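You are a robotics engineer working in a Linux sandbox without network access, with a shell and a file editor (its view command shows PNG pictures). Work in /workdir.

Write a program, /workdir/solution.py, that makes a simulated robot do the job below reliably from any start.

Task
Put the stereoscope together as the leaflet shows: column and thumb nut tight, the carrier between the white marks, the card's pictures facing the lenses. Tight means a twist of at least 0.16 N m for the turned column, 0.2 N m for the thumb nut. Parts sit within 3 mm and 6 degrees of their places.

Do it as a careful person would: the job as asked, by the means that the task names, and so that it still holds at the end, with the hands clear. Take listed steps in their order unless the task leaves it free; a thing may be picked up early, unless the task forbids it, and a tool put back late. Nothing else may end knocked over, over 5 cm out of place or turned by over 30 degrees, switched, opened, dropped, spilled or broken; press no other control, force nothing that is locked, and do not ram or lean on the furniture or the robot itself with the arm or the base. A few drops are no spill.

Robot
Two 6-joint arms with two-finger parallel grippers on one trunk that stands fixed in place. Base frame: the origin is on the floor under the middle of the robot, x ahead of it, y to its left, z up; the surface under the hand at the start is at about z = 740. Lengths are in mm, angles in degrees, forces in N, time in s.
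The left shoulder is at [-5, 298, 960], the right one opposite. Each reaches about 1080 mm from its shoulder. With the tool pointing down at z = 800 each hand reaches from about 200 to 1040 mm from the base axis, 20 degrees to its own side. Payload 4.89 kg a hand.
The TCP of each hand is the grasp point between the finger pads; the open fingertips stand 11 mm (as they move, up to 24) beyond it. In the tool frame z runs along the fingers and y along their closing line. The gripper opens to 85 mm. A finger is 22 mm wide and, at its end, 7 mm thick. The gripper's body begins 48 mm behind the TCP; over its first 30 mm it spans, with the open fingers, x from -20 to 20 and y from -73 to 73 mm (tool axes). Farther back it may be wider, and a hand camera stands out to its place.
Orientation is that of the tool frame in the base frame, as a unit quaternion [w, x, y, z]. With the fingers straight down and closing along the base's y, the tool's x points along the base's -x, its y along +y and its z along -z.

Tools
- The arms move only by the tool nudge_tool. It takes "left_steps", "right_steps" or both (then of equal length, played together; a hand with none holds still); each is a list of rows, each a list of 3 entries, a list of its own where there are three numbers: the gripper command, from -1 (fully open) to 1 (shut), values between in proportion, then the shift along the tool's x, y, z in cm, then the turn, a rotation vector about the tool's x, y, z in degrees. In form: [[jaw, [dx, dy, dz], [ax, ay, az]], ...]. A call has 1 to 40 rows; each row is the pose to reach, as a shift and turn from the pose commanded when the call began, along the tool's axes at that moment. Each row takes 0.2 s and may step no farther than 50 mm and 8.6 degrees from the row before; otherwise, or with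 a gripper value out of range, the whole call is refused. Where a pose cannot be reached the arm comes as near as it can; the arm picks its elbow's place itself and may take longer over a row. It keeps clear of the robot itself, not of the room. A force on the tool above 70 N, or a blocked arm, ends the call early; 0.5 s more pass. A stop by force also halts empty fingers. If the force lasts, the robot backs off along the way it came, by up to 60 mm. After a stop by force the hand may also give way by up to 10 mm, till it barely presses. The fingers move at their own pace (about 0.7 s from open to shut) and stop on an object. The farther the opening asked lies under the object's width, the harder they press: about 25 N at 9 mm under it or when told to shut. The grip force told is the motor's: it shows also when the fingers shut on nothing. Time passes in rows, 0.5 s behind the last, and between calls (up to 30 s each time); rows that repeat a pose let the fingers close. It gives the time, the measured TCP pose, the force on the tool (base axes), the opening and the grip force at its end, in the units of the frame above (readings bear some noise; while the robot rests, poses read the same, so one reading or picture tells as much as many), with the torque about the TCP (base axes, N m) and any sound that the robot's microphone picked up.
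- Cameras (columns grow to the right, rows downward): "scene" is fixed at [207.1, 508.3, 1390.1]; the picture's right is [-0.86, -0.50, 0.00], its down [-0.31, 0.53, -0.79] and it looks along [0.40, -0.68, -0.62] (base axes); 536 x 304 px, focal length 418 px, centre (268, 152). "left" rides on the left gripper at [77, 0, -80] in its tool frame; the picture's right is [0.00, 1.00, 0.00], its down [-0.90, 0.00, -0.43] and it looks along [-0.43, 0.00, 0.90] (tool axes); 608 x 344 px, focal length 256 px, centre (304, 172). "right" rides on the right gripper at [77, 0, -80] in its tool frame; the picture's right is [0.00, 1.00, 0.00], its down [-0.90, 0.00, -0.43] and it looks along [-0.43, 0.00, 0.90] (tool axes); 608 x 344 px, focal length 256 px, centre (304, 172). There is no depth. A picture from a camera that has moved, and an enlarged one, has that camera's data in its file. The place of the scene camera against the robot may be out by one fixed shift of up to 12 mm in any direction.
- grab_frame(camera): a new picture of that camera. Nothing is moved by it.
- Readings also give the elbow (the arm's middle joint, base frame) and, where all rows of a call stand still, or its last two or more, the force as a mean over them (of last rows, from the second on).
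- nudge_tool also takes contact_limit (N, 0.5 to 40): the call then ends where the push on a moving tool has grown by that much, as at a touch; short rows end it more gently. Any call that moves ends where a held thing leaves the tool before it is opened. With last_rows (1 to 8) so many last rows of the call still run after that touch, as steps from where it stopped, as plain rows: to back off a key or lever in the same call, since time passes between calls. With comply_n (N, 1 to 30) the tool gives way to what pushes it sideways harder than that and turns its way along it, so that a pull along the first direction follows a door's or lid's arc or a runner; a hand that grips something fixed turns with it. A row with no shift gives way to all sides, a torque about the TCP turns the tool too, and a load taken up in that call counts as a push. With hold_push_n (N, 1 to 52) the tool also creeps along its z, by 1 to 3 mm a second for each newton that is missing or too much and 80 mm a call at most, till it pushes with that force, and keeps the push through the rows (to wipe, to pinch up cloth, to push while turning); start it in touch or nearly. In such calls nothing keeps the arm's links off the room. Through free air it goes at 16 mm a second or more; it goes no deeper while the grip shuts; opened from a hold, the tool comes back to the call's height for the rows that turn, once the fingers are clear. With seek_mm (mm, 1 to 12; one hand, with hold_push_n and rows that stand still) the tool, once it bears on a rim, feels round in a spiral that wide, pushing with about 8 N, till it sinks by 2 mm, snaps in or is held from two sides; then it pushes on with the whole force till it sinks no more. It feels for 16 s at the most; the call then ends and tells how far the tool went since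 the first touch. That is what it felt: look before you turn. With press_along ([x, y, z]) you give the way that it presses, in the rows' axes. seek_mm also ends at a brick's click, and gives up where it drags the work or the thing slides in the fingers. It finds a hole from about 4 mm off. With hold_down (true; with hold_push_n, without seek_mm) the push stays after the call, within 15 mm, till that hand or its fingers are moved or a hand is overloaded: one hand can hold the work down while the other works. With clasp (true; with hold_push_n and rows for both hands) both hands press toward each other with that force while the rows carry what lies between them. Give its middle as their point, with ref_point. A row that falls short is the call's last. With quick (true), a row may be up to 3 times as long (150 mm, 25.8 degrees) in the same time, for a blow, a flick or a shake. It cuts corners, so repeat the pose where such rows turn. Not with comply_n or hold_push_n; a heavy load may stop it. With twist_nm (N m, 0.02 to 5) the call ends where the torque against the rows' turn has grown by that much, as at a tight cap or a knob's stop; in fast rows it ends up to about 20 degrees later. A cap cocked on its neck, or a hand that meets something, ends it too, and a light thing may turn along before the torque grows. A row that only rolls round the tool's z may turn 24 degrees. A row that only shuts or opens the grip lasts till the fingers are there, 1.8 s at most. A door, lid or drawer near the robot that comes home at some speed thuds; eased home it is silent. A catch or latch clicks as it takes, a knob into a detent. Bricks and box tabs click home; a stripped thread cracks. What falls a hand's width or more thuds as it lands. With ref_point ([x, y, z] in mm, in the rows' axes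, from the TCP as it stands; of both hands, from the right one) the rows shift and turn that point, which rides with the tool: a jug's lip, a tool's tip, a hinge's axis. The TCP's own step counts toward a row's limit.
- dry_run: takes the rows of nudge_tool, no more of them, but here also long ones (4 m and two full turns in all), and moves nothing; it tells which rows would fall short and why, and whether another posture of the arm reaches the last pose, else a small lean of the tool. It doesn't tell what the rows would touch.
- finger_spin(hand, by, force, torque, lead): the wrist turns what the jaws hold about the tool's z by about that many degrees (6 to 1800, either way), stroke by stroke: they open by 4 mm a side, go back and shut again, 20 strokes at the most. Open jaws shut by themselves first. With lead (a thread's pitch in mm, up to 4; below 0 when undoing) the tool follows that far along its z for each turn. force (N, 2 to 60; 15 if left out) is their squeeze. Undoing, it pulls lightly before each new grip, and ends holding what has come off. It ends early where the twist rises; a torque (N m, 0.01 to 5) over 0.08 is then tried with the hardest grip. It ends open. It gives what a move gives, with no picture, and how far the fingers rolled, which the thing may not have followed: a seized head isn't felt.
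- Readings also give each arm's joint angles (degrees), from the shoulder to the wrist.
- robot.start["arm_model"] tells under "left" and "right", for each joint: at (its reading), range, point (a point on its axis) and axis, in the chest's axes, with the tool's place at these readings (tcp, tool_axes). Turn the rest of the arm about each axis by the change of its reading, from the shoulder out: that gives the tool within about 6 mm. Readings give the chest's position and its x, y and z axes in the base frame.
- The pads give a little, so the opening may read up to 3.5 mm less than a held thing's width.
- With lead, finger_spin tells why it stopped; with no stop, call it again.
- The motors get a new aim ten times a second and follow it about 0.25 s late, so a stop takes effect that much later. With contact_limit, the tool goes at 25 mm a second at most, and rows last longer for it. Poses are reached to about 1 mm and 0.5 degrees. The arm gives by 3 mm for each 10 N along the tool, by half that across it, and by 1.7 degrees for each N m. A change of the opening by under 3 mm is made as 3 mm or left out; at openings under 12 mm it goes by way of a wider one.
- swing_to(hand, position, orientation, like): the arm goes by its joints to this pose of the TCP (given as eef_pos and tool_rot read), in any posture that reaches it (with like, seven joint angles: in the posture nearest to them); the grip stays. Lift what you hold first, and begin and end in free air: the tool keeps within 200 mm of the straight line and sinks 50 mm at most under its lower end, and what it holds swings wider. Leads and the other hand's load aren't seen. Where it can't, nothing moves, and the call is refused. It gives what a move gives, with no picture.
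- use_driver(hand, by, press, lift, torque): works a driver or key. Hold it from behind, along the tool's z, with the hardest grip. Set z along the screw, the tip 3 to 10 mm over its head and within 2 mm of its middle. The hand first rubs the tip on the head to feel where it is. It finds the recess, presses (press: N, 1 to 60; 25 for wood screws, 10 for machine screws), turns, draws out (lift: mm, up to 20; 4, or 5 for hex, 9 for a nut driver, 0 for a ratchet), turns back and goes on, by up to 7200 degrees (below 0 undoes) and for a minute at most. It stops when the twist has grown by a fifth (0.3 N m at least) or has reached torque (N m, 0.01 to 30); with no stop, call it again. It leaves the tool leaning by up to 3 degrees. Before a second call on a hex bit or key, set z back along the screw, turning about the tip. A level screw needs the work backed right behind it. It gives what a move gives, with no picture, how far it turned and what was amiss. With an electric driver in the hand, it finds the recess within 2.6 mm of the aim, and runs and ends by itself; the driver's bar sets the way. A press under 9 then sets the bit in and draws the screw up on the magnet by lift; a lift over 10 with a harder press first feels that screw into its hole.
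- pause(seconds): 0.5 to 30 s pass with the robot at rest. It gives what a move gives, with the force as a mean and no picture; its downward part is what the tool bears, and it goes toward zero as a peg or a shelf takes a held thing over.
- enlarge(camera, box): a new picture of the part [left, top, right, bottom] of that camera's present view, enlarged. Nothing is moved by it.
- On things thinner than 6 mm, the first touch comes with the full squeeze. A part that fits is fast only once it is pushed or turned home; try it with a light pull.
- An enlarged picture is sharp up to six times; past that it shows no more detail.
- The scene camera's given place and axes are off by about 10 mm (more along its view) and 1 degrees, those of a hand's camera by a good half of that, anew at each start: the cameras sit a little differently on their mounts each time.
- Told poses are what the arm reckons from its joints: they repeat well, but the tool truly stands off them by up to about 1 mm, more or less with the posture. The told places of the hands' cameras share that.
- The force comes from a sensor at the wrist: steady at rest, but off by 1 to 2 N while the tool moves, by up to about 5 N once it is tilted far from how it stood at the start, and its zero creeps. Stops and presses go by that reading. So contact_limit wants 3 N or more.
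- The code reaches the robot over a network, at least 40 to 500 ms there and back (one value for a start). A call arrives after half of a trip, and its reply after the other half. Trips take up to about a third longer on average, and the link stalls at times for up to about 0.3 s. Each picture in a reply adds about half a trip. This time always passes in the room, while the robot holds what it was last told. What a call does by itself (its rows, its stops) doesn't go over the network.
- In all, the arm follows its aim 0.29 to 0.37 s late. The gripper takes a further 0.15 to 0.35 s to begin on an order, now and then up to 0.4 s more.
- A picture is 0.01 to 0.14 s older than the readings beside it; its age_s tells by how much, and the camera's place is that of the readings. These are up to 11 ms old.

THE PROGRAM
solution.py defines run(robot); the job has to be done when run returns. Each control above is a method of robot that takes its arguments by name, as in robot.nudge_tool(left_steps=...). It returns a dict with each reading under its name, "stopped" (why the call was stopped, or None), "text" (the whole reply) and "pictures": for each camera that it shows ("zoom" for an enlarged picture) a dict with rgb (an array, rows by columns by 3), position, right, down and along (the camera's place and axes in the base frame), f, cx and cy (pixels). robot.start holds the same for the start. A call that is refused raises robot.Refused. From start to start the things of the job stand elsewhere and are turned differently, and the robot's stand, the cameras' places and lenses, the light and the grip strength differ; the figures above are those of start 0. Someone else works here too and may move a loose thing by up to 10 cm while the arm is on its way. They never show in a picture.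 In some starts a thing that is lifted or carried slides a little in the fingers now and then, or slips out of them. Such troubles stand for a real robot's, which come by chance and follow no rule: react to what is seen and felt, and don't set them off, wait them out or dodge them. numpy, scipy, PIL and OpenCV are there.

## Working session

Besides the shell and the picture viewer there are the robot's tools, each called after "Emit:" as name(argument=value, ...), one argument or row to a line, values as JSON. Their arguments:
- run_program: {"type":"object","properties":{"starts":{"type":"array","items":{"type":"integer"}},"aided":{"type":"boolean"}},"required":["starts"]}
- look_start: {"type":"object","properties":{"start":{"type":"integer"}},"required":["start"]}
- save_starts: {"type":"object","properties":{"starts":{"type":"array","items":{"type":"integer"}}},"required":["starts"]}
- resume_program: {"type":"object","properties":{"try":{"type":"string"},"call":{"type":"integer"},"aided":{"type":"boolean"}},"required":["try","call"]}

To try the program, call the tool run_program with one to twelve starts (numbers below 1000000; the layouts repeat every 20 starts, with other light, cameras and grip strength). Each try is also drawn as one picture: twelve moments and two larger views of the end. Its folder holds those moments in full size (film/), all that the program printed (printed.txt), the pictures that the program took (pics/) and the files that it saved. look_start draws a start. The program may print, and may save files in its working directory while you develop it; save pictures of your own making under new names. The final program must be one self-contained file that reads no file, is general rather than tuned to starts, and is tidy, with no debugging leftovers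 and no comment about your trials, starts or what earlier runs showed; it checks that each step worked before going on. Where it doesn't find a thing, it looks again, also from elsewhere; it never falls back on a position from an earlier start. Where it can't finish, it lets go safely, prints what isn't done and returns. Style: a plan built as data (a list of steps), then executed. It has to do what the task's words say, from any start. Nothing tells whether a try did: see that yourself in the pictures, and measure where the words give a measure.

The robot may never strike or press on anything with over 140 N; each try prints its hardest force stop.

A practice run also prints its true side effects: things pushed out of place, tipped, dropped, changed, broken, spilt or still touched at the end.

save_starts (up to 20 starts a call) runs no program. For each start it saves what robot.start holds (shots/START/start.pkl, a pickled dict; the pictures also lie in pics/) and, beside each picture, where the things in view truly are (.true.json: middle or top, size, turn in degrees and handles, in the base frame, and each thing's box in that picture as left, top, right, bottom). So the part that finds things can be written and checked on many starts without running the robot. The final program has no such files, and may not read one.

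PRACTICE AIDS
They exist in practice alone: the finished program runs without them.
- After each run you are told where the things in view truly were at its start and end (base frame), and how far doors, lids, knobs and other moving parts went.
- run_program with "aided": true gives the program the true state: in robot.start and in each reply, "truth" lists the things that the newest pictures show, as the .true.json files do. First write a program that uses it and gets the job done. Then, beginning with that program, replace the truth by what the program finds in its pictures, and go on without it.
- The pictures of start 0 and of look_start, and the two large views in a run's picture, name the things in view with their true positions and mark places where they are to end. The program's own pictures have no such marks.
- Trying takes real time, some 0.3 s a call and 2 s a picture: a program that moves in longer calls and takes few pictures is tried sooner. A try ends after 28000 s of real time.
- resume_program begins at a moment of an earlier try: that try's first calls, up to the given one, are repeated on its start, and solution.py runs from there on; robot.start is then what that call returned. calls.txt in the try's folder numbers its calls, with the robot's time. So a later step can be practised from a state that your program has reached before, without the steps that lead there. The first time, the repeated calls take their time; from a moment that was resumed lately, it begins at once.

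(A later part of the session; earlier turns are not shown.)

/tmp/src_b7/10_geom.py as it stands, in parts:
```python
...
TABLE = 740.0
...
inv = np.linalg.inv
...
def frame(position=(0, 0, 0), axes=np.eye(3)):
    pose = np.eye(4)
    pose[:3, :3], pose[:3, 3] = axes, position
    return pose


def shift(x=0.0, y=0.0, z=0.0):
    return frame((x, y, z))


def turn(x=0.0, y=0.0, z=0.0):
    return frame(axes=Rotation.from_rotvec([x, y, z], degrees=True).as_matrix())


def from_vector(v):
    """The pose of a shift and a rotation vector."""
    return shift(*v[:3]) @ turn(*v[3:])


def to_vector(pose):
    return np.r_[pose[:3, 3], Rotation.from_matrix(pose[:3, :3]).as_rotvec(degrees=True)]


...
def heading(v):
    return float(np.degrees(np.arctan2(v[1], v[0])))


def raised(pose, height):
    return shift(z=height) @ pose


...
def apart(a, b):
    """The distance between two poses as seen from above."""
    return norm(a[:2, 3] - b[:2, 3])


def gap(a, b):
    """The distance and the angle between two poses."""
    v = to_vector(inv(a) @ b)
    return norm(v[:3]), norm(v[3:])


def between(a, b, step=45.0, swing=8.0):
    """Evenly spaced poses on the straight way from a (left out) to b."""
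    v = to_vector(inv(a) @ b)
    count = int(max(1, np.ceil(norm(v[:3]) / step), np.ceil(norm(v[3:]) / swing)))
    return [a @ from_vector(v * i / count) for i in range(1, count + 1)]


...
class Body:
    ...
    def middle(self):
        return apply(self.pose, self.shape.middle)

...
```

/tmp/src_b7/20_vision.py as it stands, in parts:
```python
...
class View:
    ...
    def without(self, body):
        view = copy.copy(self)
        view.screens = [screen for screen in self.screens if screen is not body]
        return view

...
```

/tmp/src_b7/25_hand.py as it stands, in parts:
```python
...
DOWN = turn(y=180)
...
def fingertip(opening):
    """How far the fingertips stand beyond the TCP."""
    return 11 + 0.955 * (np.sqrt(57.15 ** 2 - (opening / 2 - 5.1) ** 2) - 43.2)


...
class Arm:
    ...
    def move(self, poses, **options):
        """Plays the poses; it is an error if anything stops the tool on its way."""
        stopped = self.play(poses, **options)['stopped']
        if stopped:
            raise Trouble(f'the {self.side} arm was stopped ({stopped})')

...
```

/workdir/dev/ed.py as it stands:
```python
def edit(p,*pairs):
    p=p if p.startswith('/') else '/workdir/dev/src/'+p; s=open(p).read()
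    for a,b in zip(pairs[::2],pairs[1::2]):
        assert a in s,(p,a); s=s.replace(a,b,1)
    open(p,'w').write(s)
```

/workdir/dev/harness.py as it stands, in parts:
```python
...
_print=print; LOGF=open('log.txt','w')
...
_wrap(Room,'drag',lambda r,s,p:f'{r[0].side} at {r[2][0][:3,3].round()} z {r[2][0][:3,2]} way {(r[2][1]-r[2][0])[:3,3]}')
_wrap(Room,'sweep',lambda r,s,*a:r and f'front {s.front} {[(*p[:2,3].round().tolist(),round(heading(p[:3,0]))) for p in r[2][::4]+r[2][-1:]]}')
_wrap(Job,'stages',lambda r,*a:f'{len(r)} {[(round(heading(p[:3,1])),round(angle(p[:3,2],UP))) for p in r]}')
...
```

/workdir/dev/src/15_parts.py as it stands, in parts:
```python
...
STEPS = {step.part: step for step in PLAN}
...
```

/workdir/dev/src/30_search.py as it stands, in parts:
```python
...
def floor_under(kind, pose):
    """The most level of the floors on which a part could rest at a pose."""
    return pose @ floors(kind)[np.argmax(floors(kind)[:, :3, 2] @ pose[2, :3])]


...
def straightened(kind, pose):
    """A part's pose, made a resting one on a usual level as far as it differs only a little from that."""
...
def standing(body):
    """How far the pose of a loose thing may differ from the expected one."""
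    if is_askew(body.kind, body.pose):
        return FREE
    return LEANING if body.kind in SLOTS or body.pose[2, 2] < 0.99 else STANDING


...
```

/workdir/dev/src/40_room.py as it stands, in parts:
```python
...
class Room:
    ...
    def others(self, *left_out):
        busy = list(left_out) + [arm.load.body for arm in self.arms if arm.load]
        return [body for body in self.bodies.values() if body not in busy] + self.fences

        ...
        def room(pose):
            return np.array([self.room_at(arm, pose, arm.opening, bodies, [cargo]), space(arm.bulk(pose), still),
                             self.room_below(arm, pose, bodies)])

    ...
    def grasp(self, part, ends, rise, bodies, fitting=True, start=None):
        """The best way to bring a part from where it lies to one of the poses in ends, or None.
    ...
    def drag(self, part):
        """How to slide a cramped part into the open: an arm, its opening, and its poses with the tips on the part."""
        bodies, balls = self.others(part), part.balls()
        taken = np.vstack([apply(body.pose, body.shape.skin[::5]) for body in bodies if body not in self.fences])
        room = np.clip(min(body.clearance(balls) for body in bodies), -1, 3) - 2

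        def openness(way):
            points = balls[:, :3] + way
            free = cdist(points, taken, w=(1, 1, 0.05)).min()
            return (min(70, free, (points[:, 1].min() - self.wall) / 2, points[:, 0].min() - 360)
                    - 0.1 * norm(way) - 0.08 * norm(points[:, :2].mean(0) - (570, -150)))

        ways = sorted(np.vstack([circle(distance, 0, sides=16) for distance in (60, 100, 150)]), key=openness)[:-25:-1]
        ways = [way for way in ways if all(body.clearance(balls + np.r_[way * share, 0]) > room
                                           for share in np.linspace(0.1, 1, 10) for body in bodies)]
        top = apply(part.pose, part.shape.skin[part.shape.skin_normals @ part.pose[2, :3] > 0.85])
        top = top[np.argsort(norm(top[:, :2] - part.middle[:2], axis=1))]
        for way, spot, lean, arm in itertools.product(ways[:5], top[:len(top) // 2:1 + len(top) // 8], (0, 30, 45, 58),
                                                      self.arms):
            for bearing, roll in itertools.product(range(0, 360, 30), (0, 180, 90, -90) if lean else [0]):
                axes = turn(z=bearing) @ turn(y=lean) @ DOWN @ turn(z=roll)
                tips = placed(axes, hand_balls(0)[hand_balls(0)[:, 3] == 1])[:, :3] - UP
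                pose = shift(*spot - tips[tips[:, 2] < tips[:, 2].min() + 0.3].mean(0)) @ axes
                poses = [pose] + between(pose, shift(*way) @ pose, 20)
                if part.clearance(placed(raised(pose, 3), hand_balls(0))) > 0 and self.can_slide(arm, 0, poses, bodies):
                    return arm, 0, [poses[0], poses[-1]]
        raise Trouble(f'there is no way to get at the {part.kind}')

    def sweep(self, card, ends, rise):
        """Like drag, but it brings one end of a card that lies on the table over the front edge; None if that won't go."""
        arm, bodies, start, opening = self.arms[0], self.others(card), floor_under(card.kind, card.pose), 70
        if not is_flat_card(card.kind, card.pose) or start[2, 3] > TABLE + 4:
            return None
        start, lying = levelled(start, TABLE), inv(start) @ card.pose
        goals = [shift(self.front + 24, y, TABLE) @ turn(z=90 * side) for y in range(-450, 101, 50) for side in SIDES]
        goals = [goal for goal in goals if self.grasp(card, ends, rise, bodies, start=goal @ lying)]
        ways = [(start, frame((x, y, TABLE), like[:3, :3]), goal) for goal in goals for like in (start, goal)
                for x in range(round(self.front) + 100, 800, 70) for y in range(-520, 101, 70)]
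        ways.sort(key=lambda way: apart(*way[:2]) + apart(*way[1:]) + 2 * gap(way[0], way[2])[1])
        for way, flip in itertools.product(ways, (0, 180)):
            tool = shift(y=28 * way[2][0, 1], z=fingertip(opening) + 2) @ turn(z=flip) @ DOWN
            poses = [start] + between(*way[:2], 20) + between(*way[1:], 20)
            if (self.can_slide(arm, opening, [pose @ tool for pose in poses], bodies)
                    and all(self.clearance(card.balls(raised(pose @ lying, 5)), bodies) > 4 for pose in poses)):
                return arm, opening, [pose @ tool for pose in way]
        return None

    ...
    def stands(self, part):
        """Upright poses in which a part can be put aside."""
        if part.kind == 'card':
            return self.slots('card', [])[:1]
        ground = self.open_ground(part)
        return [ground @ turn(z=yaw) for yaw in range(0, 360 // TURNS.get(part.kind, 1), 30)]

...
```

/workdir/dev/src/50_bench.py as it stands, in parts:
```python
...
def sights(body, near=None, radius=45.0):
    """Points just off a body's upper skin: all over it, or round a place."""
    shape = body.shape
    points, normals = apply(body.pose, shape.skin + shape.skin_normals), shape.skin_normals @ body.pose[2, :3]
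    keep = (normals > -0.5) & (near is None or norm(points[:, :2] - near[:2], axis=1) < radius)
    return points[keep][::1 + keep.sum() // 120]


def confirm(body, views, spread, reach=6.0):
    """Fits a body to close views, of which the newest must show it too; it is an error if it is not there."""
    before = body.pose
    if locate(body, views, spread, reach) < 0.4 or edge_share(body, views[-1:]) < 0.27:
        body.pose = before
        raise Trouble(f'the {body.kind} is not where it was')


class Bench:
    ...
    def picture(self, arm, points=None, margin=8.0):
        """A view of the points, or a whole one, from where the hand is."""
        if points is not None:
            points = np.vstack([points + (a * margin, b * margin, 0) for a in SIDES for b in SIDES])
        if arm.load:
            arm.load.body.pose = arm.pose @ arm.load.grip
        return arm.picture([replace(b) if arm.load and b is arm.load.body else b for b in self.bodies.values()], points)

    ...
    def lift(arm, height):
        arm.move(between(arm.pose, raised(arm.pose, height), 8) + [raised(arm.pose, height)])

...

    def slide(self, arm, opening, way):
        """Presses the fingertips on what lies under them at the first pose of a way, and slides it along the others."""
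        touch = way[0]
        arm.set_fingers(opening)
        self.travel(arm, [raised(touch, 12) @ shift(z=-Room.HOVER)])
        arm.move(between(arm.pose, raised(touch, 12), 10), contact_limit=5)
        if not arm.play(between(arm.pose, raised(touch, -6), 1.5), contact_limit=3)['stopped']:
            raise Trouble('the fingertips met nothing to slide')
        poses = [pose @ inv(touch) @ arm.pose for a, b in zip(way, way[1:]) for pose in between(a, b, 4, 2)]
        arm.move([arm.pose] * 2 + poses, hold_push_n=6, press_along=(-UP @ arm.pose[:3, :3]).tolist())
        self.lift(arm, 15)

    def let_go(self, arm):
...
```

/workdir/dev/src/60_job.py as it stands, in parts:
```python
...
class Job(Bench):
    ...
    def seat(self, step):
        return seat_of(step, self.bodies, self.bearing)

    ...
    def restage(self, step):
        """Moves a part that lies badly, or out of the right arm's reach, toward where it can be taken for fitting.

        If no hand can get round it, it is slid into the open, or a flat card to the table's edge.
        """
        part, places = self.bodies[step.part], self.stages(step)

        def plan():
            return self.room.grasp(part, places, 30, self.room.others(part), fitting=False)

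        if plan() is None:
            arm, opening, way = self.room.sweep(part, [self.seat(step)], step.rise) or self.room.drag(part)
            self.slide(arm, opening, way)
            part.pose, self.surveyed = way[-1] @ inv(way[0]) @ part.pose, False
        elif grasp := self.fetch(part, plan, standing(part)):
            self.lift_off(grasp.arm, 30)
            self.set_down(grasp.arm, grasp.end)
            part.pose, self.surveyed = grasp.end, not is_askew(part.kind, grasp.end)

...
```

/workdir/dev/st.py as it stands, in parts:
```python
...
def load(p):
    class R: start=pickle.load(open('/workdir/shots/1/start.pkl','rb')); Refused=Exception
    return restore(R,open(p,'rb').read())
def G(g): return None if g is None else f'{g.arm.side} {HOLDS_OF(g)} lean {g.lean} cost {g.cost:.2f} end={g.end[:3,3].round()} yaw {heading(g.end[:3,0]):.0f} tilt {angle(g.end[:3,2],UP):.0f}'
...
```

```bash
cd /workdir; grep -v "quick': True} pos=.*1099\|quick': True} pos=.*1100" runs/044_start133/log.txt | grep -v "examine\(#[0-9]*\)\? \(foot\|holder\|leaflet\)" | cut -c1-200 | grep -v "examine card n=8" | head -120
```

```text
    call691 t=1799.6 r  {} pos=[812.0, -439.0, 1029.8] F=[0.9, -0.2, -0.5] T=-0.02 o=0.0  
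  follow_rail: at=[ 617.9 -186.8  860. ] yaw=-3.9 tilt=0.0 ERR=[ 0.9 -0.4  0. ] T-4/0 cpu=3.9
    call708 t=1844.0 r  {'quick': True} pos=[819.9, -424.9, 877.6] F=[0.8, -0.5, -0.3] T=-0.03 o=0.0  
    call710 t=1847.1 r  {'quick': True} pos=[802.5, -424.6, 878.9] F=[1.6, 0.2, -0.9] T=-0.04 o=0.0  
    call712 t=1850.0 r  {'quick': True} pos=[810.9, -422.0, 878.3] F=[1.7, -0.8, -0.7] T=-0.06 o=0.0  
    call714 t=1853.8 r  {'quick': True} pos=[719.3, -386.2, 924.6] F=[2.4, -0.8, -0.6] T=0.0 o=0.0  
  find_fallen: card e=0.72 c=0.87 at=[ 721.2 -428.9  757.3] yaw=176.0 tilt=90.3 ERR=[0.4 1.2 0.1] T85/90 cpu=23.3
  survey: wall -578.0 front 327.0 mount [ 0.47  3.96 -5.66 -0.42  0.08 -0.07] cpu=35.4
===== card t 1853.8 call 715
  stages: 0 [] cpu=3.7
  sweep: None 
  drag: right at [ 767. -432.  783.] z [-0.43 -0.25 -0.87] way [-147.12   29.26    0.  ] 
    call716 t=1881.7 r  {} pos=[719.4, -386.1, 924.4] F=[2.4, -0.9, -0.7] T=-0.01 o=0.0  
    call717 t=1884.3 r  {'quick': True} pos=[797.0, -414.7, 855.4] F=[0.4, 0.1, -0.3] T=-0.01 o=0.0  
    call718 t=1888.1 r  {'contact_limit': 5} pos=[767.1, -432.8, 794.6] F=[0.5, 0.2, -0.4] T=-0.01 o=0.0  
    call719 t=1891.1 r  {'contact_limit': 3} pos=[767.7, -432.8, 783.2] F=[0.8, 0.1, -0.1] T=-0.02 o=0.0 stopped in row 11 (right hand): the force on the tool changed by as much as was asked; the 
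    call720 t=1900.1 r  {'hold_push_n': 6} pos=[621.7, -403.5, 767.1] F=[3.1, -1.0, 5.9] T=-0.03 o=0.0  
    call721 t=1901.7 r  {} pos=[621.3, -403.0, 781.8] F=[0.3, -0.3, -0.7] T=-0.05 o=0.0  
    call722 t=1902.8 r  {} pos=[621.3, -403.1, 781.7] F=[0.3, -0.4, -0.8] T=-0.06 o=0.0  
    call723 t=1905.0 r  {} pos=[651.7, -384.9, 841.7] F=[0.5, -0.9, -0.4] T=-0.09 o=0.0  
    call724 t=1906.3 r  {} pos=[651.7, -385.0, 841.6] F=[0.2, -0.8, -0.8] T=-0.07 o=0.0  
  follow_rail: at=[ 617.9 -186.9  860. ] yaw=-3.8 tilt=0.0 ERR=[ 0.8 -0.6  0. ] T-4/0 cpu=5.4
  find_fallen: card e=0.79 c=0.83 at=[ 606.9 -407.6  741.3] yaw=-31.1 tilt=89.6 ERR=[1.2 0.6 0.6] T169/90 
  survey: wall -578.0 front 327.0 mount [ 0.47  3.96 -5.66 -0.42  0.08 -0.07] cpu=11.9
===== card t 1933.7 call 740
  stages: 0 [] cpu=2.9
  sweep: front 327.0 [(654.0, -385.0, 174), (379.0, -200.0, 90)] 
    call741 t=1951.6 r  {} pos=[450.0, 59.9, 1100.6] F=[1.1, -0.2, -0.2] T=0.0 o=70.4  
    call742 t=1957.0 r  {'quick': True} pos=[653.6, -384.9, 840.9] F=[1.0, -0.3, 0.0] T=0.01 o=70.4  
    call743 t=1960.8 r  {'contact_limit': 5} pos=[654.4, -384.4, 771.0] F=[0.6, 0.2, -0.3] T=0.01 o=70.4  
    call744 t=1964.4 r  {'contact_limit': 3} pos=[654.7, -384.4, 755.3] F=[1.2, 0.1, 1.1] T=0.01 o=70.7 stopped in row 13 (right hand): the force on the tool changed by as much as was asked; the 
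    call745 t=1973.4 r  {'hold_push_n': 6} pos=[518.8, -322.0, 755.5] F=[5.0, -1.2, 6.9] T=0.04 o=70.7  
    call746 t=1982.4 r  {'hold_push_n': 6} pos=[409.9, -251.6, 755.7] F=[3.6, -2.8, 5.7] T=0.07 o=70.7  
    call747 t=1988.6 r  {'hold_push_n': 6} pos=[380.2, -200.4, 755.5] F=[2.7, -2.8, 5.8] T=-0.04 o=70.7  
    call748 t=1990.1 r  {} pos=[378.7, -200.2, 770.8] F=[1.0, 0.1, -0.4] T=0.02 o=70.0  
    call749 t=1991.3 r  {} pos=[378.7, -200.2, 770.8] F=[0.7, 0.1, -0.4] T=0.0 o=70.0  
    call750 t=1993.5 r  {} pos=[378.6, -200.2, 841.0] F=[0.7, 0.5, -0.5] T=0.0 o=70.0  
    call751 t=1995.7 r  {} pos=[378.6, -200.2, 841.0] F=[1.1, 0.5, -0.4] T=0.0 o=0.0  
  follow_rail: at=[ 617.9 -186.8  860. ] yaw=-3.9 tilt=0.0 ERR=[ 0.9 -0.5  0. ] T-4/0 cpu=6.4
  find_fallen: card e=0.78 c=0.48 at=[ 377.1 -317.6  741.1] yaw=-131.7 tilt=89.3 ERR=[1.6 1.2 0.6] T-172/90 
  survey: wall -578.0 front 327.0 mount [ 0.47  3.96 -5.66 -0.42  0.08 -0.07] cpu=15.2
===== card t 2022.2 call 767
  stages: 0 [] cpu=5.0
  sweep: None cpu=4.0
  drag: right at [ 337. -331.  767.] z [-0.5   0.   -0.87] way [147.12 -29.26   0.  ] 
    call768 t=2047.5 r  {} pos=[450.3, 60.0, 1100.1] F=[0.9, 0.0, 0.2] T=0.0 o=0.0  
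    call769 t=2051.6 r  {'quick': True} pos=[371.8, -331.2, 840.1] F=[-0.5, 0.4, -0.1] T=0.02 o=0.0  
    call770 t=2055.3 r  {'contact_limit': 5} pos=[336.9, -330.5, 779.2] F=[0.0, 0.1, 0.5] T=0.01 o=0.0  
    call771 t=2058.4 r  {'contact_limit': 3} pos=[336.9, -330.3, 767.7] F=[-0.1, 0.2, 0.6] T=0.01 o=0.0 stopped in row 11 (right hand): the force on the tool changed by as much as was asked; the 
    call772 t=2067.4 r  {'hold_push_n': 6} pos=[483.7, -359.3, 767.5] F=[-2.6, -0.2, 4.2] T=0.0 o=0.0  
    call773 t=2068.9 r  {} pos=[485.4, -359.4, 783.0] F=[-0.1, 0.2, -0.4] T=-0.01 o=0.0  
    call774 t=2070.1 r  {} pos=[485.4, -359.4, 782.9] F=[-0.3, 0.2, -0.5] T=-0.01 o=0.0  
    call775 t=2072.3 r  {} pos=[521.5, -359.1, 843.7] F=[-0.3, 0.1, -0.8] T=0.0 o=0.0  
    call776 t=2073.5 r  {} pos=[521.3, -359.2, 843.9] F=[-0.3, 0.2, -0.8] T=0.0 o=0.0  
  follow_rail: at=[ 617.7 -186.9  860. ] yaw=-3.8 tilt=0.0 ERR=[ 0.7 -0.6  0. ] T-4/0 cpu=6.4
  find_fallen: card e=0.78 c=0.70 at=[ 434.  -371.3  741.8] yaw=98.6 tilt=90.1 ERR=[1.  1.2 0.8] T-31/90 
  survey: wall -578.0 front 327.0 mount [ 0.47  3.96 -5.66 -0.42  0.08 -0.07] cpu=13.4
===== card t 2100.8 call 792
  stages: 0 [] cpu=5.2
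  sweep: front 327.0 [(484.0, -387.0, -165), (379.0, -200.0, -90)] cpu=2.4
    call793 t=2123.1 r  {} pos=[449.7, 59.4, 1099.9] F=[0.8, 0.2, -0.1] T=0.0 o=70.7  
    call794 t=2128.4 r  {'quick': True} pos=[483.4, -387.3, 840.8] F=[1.0, -0.2, 0.3] T=0.0 o=70.7  
    call795 t=2132.2 r  {'contact_limit': 5} pos=[484.4, -387.5, 770.5] F=[0.8, -0.1, 0.3] T=0.0 o=70.7  
    call796 t=2135.4 r  {'contact_limit': 3} pos=[484.3, -387.3, 757.5] F=[1.1, 0.2, 0.9] T=0.01 o=70.7 stopped in row 12 (right hand): the force on the tool changed by as much as was asked; the 
    call797 t=2145.0 r  {'hold_push_n': 6} pos=[404.6, -265.7, 757.8] F=[1.1, -1.0, 3.4] T=-0.03 o=70.0  
    call798 t=2149.6 r  {'hold_push_n': 6} pos=[380.5, -200.1, 757.3] F=[2.0, -1.7, 5.8] T=-0.07 o=70.4  
    call799 t=2151.1 r  {} pos=[379.8, -200.1, 772.4] F=[0.6, 0.0, -0.3] T=0.0 o=70.0  
    call800 t=2152.4 r  {} pos=[379.8, -200.1, 772.4] F=[0.8, -0.2, -0.6] T=-0.01 o=70.0  
    call801 t=2154.6 r  {} pos=[378.7, -199.7, 842.5] F=[1.3, 0.5, -0.2] T=-0.02 o=70.0  
    call802 t=2156.6 r  {} pos=[378.7, -199.7, 842.5] F=[1.1, 0.5, -0.2] T=-0.02 o=0.0  
  follow_rail: at=[ 617.3 -186.8  860. ] yaw=-3.9 tilt=0.0 ERR=[ 0.3 -0.5  0. ] T-4/0 cpu=7.5
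    call819 t=2203.2 r  {'quick': True} pos=[338.7, -193.5, 880.4] F=[1.1, 0.5, -0.1] T=0.01 o=0.0  
    call821 t=2206.7 r  {'quick': True} pos=[357.8, -188.8, 879.9] F=[0.9, -0.1, -0.2] T=0.01 o=0.0  
    call823 t=2210.8 r  {'quick': True} pos=[352.2, -207.5, 879.9] F=[0.8, 0.5, -0.3] T=0.01 o=0.0  
    call824 t=2213.0 r  {'quick': True} pos=[350.6, -213.5, 878.9] F=[0.5, -0.1, 0.0] T=-0.02 o=0.0  
    call826 t=2216.1 r  {'quick': True} pos=[339.5, -206.7, 879.2] F=[1.0, -0.2, -0.3] T=0.0 o=0.0  
  find_fallen: card e=0.71 c=0.33 at=[ 369.7 -245.   742. ] yaw=35.6 tilt=90.6 ERR=[0.3 0.2 0.6] T173/90 cpu=27.0
  survey: wall -578.0 front 327.0 mount [ 0.47  3.96 -5.66 -0.42  0.08 -0.07] cpu=44.5
===== card t 2216.1 call 827
  stages: 0 [] cpu=3.1
  sweep: None cpu=6.9
  drag: left at [ 372. -202.  765.] z [ 0.71 -0.   -0.71] way [124.72 -83.34   0.  ] 
    call828 t=2248.8 l  {} pos=[379.6, 379.8, 1129.5] F=[-0.1, -1.3, -0.2] T=-0.01 o=0.0  
    call829 t=2251.7 r  {'quick': True} pos=[379.7, -340.0, 1129.7] F=[0.9, 0.3, -0.1] T=0.0 o=0.0  
    call830 t=2255.8 l  {'quick': True} pos=[323.4, -198.2, 870.6] F=[0.9, -3.2, -0.2] T=0.32 o=0.0  
#### card: the left arm fell short
    call831 t=2257.0 r  {} pos=[379.7, -340.1, 1129.7] F=[0.8, 0.1, 0.1] T=-0.01 o=0.0  
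    call832 t=2261.5 l  {'quick': True} pos=[382.9, 380.2, 1129.8] F=[-0.6, -1.3, -0.7] T=-0.01 o=0.0  
  follow_rail: at=[ 617.1 -186.6  860. ] yaw=-4.0 tilt=0.0 ERR=[ 0.  -0.3  0. ] T-4/0 cpu=5.8
    call849 t=2304.7 r  {'quick': True} pos=[369.0, -194.4, 879.4] F=[0.9, 0.6, 0.1] T=0.0 o=0.0  
    call851 t=2308.2 r  {'quick': True} pos=[373.6, -212.7, 879.2] F=[0.6, 0.4, -0.3] T=0.0 o=0.0  
    call853 t=2311.3 r  {'quick': True} pos=[386.9, -213.5, 879.3] F=[1.0, 0.1, -0.2] T=0.01 o=0.0  
    call855 t=2314.0 r  {'quick': True} pos=[380.4, -215.2, 879.6] F=[0.9, -0.1, 0.1] T=0.0 o=0.0  
  find_fallen: card e=0.72 c=0.32 at=[ 369.9 -244.9  741.8] yaw=22.4 tilt=90.6 ERR=[0.5 0.3 0.4] T173/90 cpu=28.9
  survey: wall -578.0 front 327.0 mount [ 0.47  3.96 -5.66 -0.42  0.08 -0.07] cpu=43.9
===== card t 2314.0 call 856
  stages: 0 [] cpu=4.2
  sweep: None cpu=12.2
  drag: left at [ 372. -201.  765.] z [ 0.71 -0.   -0.71] way [124.72 -83.34   0.  ] 
    call857 t=2345.7 l  {} pos=[382.8, 380.3, 1129.8] F=[0.2, -1.5, -0.8] T=-0.02 o=0.0  
    call858 t=2348.6 r  {'quick': True} pos=[379.8, -340.4, 1130.0] F=[0.6, 0.4, -0.1] T=0.0 o=0.0  
    call859 t=2353.1 l  {'quick': True} pos=[320.9, -198.6, 868.9] F=[1.0, -3.6, -0.2] T=0.37 o=0.0  
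#### card: the left arm fell short
    call860 t=2354.2 r  {} pos=[379.6, -339.8, 1129.9] F=[0.5, 0.1, -0.5] T=0.0 o=0.0  
    call861 t=2358.8 l  {'quick': True} pos=[383.3, 380.1, 1131.9] F=[-0.2, -1.3, -0.6] T=-0.02 o=0.0  
  follow_rail: at=[ 616.8 -186.8  860. ] yaw=-3.9 tilt=0.0 ERR=[-0.2 -0.4  0. ] T-4/0 cpu=7.2
    call878 t=2404.8 r  {'quick': True} pos=[368.7, -194.5, 879.7] F=[1.5, 0.3, 0.0] T=0.01 o=0.0  
    call880 t=2408.3 r  {'quick': True} pos=[374.0, -213.3, 879.8] F=[0.7, 0.4, 0.1] T=0.01 o=0.0  
    call882 t=2412.3 r  {'quick': True} pos=[387.0, -212.9, 879.2] F=[1.0, 0.4, -0.2] T=0.01 o=0.0  
    call884 t=2415.0 r  {'quick': True} pos=[380.1, -214.7, 879.6] F=[0.9, -0.2, -0.2] T=0.0 o=0.0  
  find_fallen: card e=0.74 c=0.33 at=[ 369.8 -244.8  741.8] yaw=24.8 tilt=90.5 ERR=[0.5 0.4 0.4] T173/90 cpu=29.6
  survey: wall -578.0 front 327.0 mount [ 0.47  3.96 -5.66 -0.42  0.08 -0.07] cpu=47.5
===== card t 2415.0 call 885
  stages: 0 [] cpu=5.0
  sweep: None cpu=11.5
  drag: left at [ 372. -201.  765.] z [ 0.71 -0.   -0.71] way [124.72 -83.34   0.  ] 
    call886 t=2446.6 l  {} pos=[383.4, 380.1, 1132.0] F=[0.0, -1.4, -0.8] T=-0.01 o=0.0  
    call887 t=2449.6 r  {'quick': True} pos=[380.2, -339.6, 1130.1] F=[0.4, 0.3, -0.9] T=-0.02 o=0.0  
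    call888 t=2454.2 l  {'quick': True} pos=[321.8, -198.7, 869.2] F=[1.6, -3.6, -0.1] T=0.36 o=0.0  
#### card: the left arm fell short
```

```bash
cd /workdir; ls runs/044_start133/film; python3 - <<'E'
exec(open('dev/ed.py').read())
edit('40_room.py',
"""        for way, spot, lean, arm in itertools.product(ways[:5], top[:len(top) // 2:1 + len(top) // 8], (0, 30, 45, 58),
                                                      self.arms):
""","""        options = itertools.product(ways[:5], top[:len(top) // 2:1 + len(top) // 8], (0, 30, 45, 58), self.arms)
        for way, spot, lean, arm in sorted(options, key=lambda option: self.tried[option[2:]] // 2):
""",
"""                    return arm, 0, [poses[0], poses[-1]]
""","""                    self.tried[lean, arm] += 1
                    return arm, 0, [poses[0], poses[-1]]
""",
"floor_under(card.kind, card.pose), 70","floor_under(card.kind, card.pose), 80",
"""        ways = [(start, frame((x, y, TABLE), like[:3, :3]), goal) for goal in goals for like in (start, goal)
                for x in range(round(self.front) + 100, 800, 70) for y in range(-520, 101, 70)]
        ways.sort(key=lambda way: apart(*way[:2]) + apart(*way[1:]) + 2 * gap(way[0], way[2])[1])
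        for way, flip in itertools.product(ways, (0, 180)):
            tool = shift(y=28 * way[2][0, 1], z=fingertip(opening) + 2) @ turn(z=flip) @ DOWN
""","""        corners = [start[:2, 3], *itertools.product(np.arange(self.front + 70, 800, 70), range(-520, 101, 70))]
        ways = [(start, frame((*corner, TABLE), pose[:3, :3]), goal) for goal in goals for corner in corners
                for pose in (start, start @ from_vector(to_vector(inv(start) @ goal) / 2), goal)]

        def effort(way):
            \"\"\"The card turns with the fingertips only while it also travels.\"\"\"
            legs = [gap(*way[:2]), gap(*way[1:])]
            return sum(length + 2 * swing + 2 * max(0.0, 3.5 * swing - length) for length, swing in legs)

        for way, flip in itertools.product(sorted(ways, key=effort), (0, 180)):
            tool = shift(y=32 * way[2][0, 1], z=fingertip(opening) + 2) @ turn(z=flip) @ DOWN
""")
edit('50_bench.py',
'''    def slide(self, arm, opening, way):
        """Presses the fingertips on what lies under them at the first pose of a way, and slides it along the others."""
''','''    def slide(self, part, arm, opening, way):
        """Presses the fingertips on a part at the first pose of a way, and slides it along the others.

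        The card is looked at once more, as the fingertips cannot tell it from the table.
        """
''',
"""        arm.move(between(arm.pose, raised(touch, 12), 10), contact_limit=5)
""","""        if part.kind == 'card':
            confirm(replace(part), [self.picture(arm, sights(part)).without(part)], standing(part), 10)
        arm.move(between(arm.pose, raised(touch, 12), 10), contact_limit=5)
""",
"""        self.lift(arm, 15)
""","""        part.pose = way[-1] @ inv(touch) @ part.pose
        self.lift(arm, 15)
""")
edit('60_job.py',
"""            arm, opening, way = self.room.sweep(part, [self.seat(step)], step.rise) or self.room.drag(part)
            self.slide(arm, opening, way)
            part.pose, self.surveyed = way[-1] @ inv(way[0]) @ part.pose, False
""","""            self.slide(part, *self.room.sweep(part, [self.seat(step)], step.rise) or self.room.drag(part))
            self.surveyed = False
""")
E
cat > /tmp/a.py <<'E'
exec(open('/workdir/dev/st.py').read())
log=_print
for r,n in (('044_start133',740),('044_start133',767),('044_start133',792),('044_start133',827),('041_start146',601),('041_start146',801)):
    j=load(f'/workdir/runs/{r}/state_{n}_card.pkl'); R=j.room; part=j.bodies['card']; R.front=326.
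    part.pose=straightened('card',part.pose); st=STEPS['card']; j.bearing=heading(j.bodies['rail'].pose[:3,0])
    _print(part.middle.round(2), 'x up',part.pose[2,0].round(),'top',part.pose[:2,2]); t=time.time()
    r=R.sweep(part,[j.seat(st)],st.rise) or R.drag(part); _print(time.time()-t)
    part.pose=r[2][-1]@inv(r[2][0])@part.pose
    _print(G(R.grasp(part,[j.seat(st)],st.rise,R.others(part))))
E
sed -i 's/for p in r\[2\]\[::4\]+r\[2\]\[-1:\]/for p in r[2]/' dev/harness.py; python3 /tmp/a.py
```

```text
00_0s.png
01_92s.png
02_135s.png
03_259s.png
04_370s.png
05_568s.png
06_778s.png
07_1147s.png
08_1374s.png
09_1708s.png
10_2001s.png
11_2459s.png
[ 651.18 -412.37  740.8 ] x up 1.0 top [-0.99  0.11]
  sweep: front 326.0 [(655.0, -381.0, 174), (490.0, -359.0, 132), (382.0, -250.0, 90)] cpu=2.4
2.377228260040283
right ((0, -50, 78), 10) lean 0 cost 4.58 end=[ 719. -193.  884.] yaw -4 tilt 0
[ 334.61 -330.85  740.8 ] x up 1.0 top [0.95 0.3 ]
  sweep: None cpu=4.3
  drag: right at [ 337. -331.  767.] z [-0.5   0.   -0.87] way [147.12 -29.26   0.  ] 
4.6366777420043945
None
[ 477.03 -359.77  740.8 ] x up 1.0 top [0.97 0.26]
  sweep: front 326.0 [(485.0, -391.0, -165), (474.0, -411.0, -165), (382.0, -150.0, -90)] 
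1.6299257278442383
right ((0, -50, 78), 10) lean 0 cost 4.60 end=[ 719. -193.  884.] yaw -4 tilt 0
[ 380.28 -201.78  740.8 ] x up 1.0 top [0.24 0.97]
  sweep: None cpu=10.1
  drag: left at [ 372. -202.  765.] z [ 0.71 -0.   -0.71] way [124.72 -83.34   0.  ] 
11.268718719482422
None
[ 568.49 -452.12  740.8 ] x up 1.0 top [-1.   -0.06]
  sweep: front 326.0 [(567.0, -420.0, -177), (567.0, -420.0, -177), (382.0, -200.0, 90)] 
1.5868198871612549
right ((0, -50, 78), 10) lean 0 cost 4.79 end=[ 829. -181.  884.] yaw 37 tilt 0
[540.34 -92.11 740.8 ] x up 1.0 top [1.   0.06]
  sweep: front 326.0 [(542.0, -124.0, -177), (489.0, 18.0, -133), (382.0, -50.0, -90)] 
1.2852931022644043
right ((0, -50, 78), 10) lean 0 cost 4.74 end=[ 828. -181.  884.] yaw 37 tilt 0
```

View /workdir/runs/044_start133/film.png

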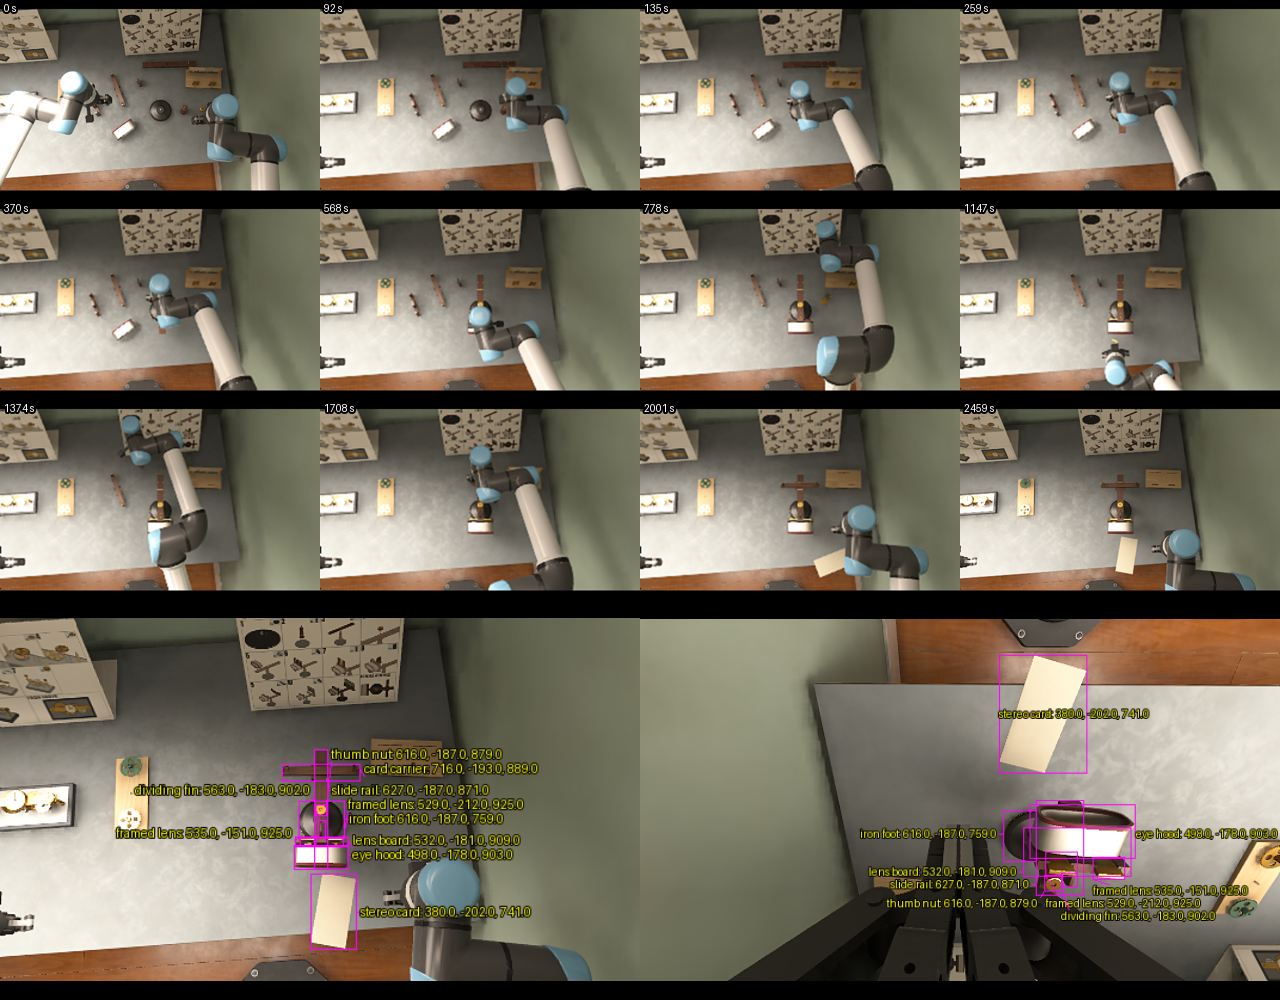

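```bash
cd /workdir; wc -l dev/src/*; cat dev/mk.py; cat dev/fk.sh
```

```text
   265 dev/src/10_geom.py
   200 dev/src/15_parts.py
   273 dev/src/20_vision.py
   266 dev/src/25_hand.py
   242 dev/src/30_search.py
   318 dev/src/40_room.py
   303 dev/src/50_bench.py
   403 dev/src/60_job.py
  2270 total
# mk.py [-o out] [experiment.py ...] [state.pkl]  -> solution.py ; mk.py final
import sys,glob,pickle
a=sys.argv[1:]; out='/workdir/solution.py'
if a[:1]==['-o']: out=a[1]; a=a[2:]
s=''.join(open(f).read() for f in sorted(glob.glob('/workdir/dev/src/[0-9]*.py')))
if a!=['final']:
    s+=open('/workdir/dev/harness.py').read()
    for f in a: s+=open(f).read() if f.endswith('.py') else f'\nBLOB={open(f,"rb").read()!r}\n'
open(out,'w').write(s); compile(s,'s','exec')
#!/bin/bash
# fk.sh layouts...  (two at a time)
cp /tmp/sol.py /tmp/sol_$$.py
printf '%s\n' "$@" | xargs -P ${P:-2} -I{} sh -c "rm -rf /tmp/fake{}; OMP_NUM_THREADS=1 timeout 1500 python3 /workdir/dev/fake.py {} /tmp/sol_$$.py > /tmp/f{}.txt 2>&1"
for n in "$@"; do tail -n 12 /tmp/f$n.txt; done
```

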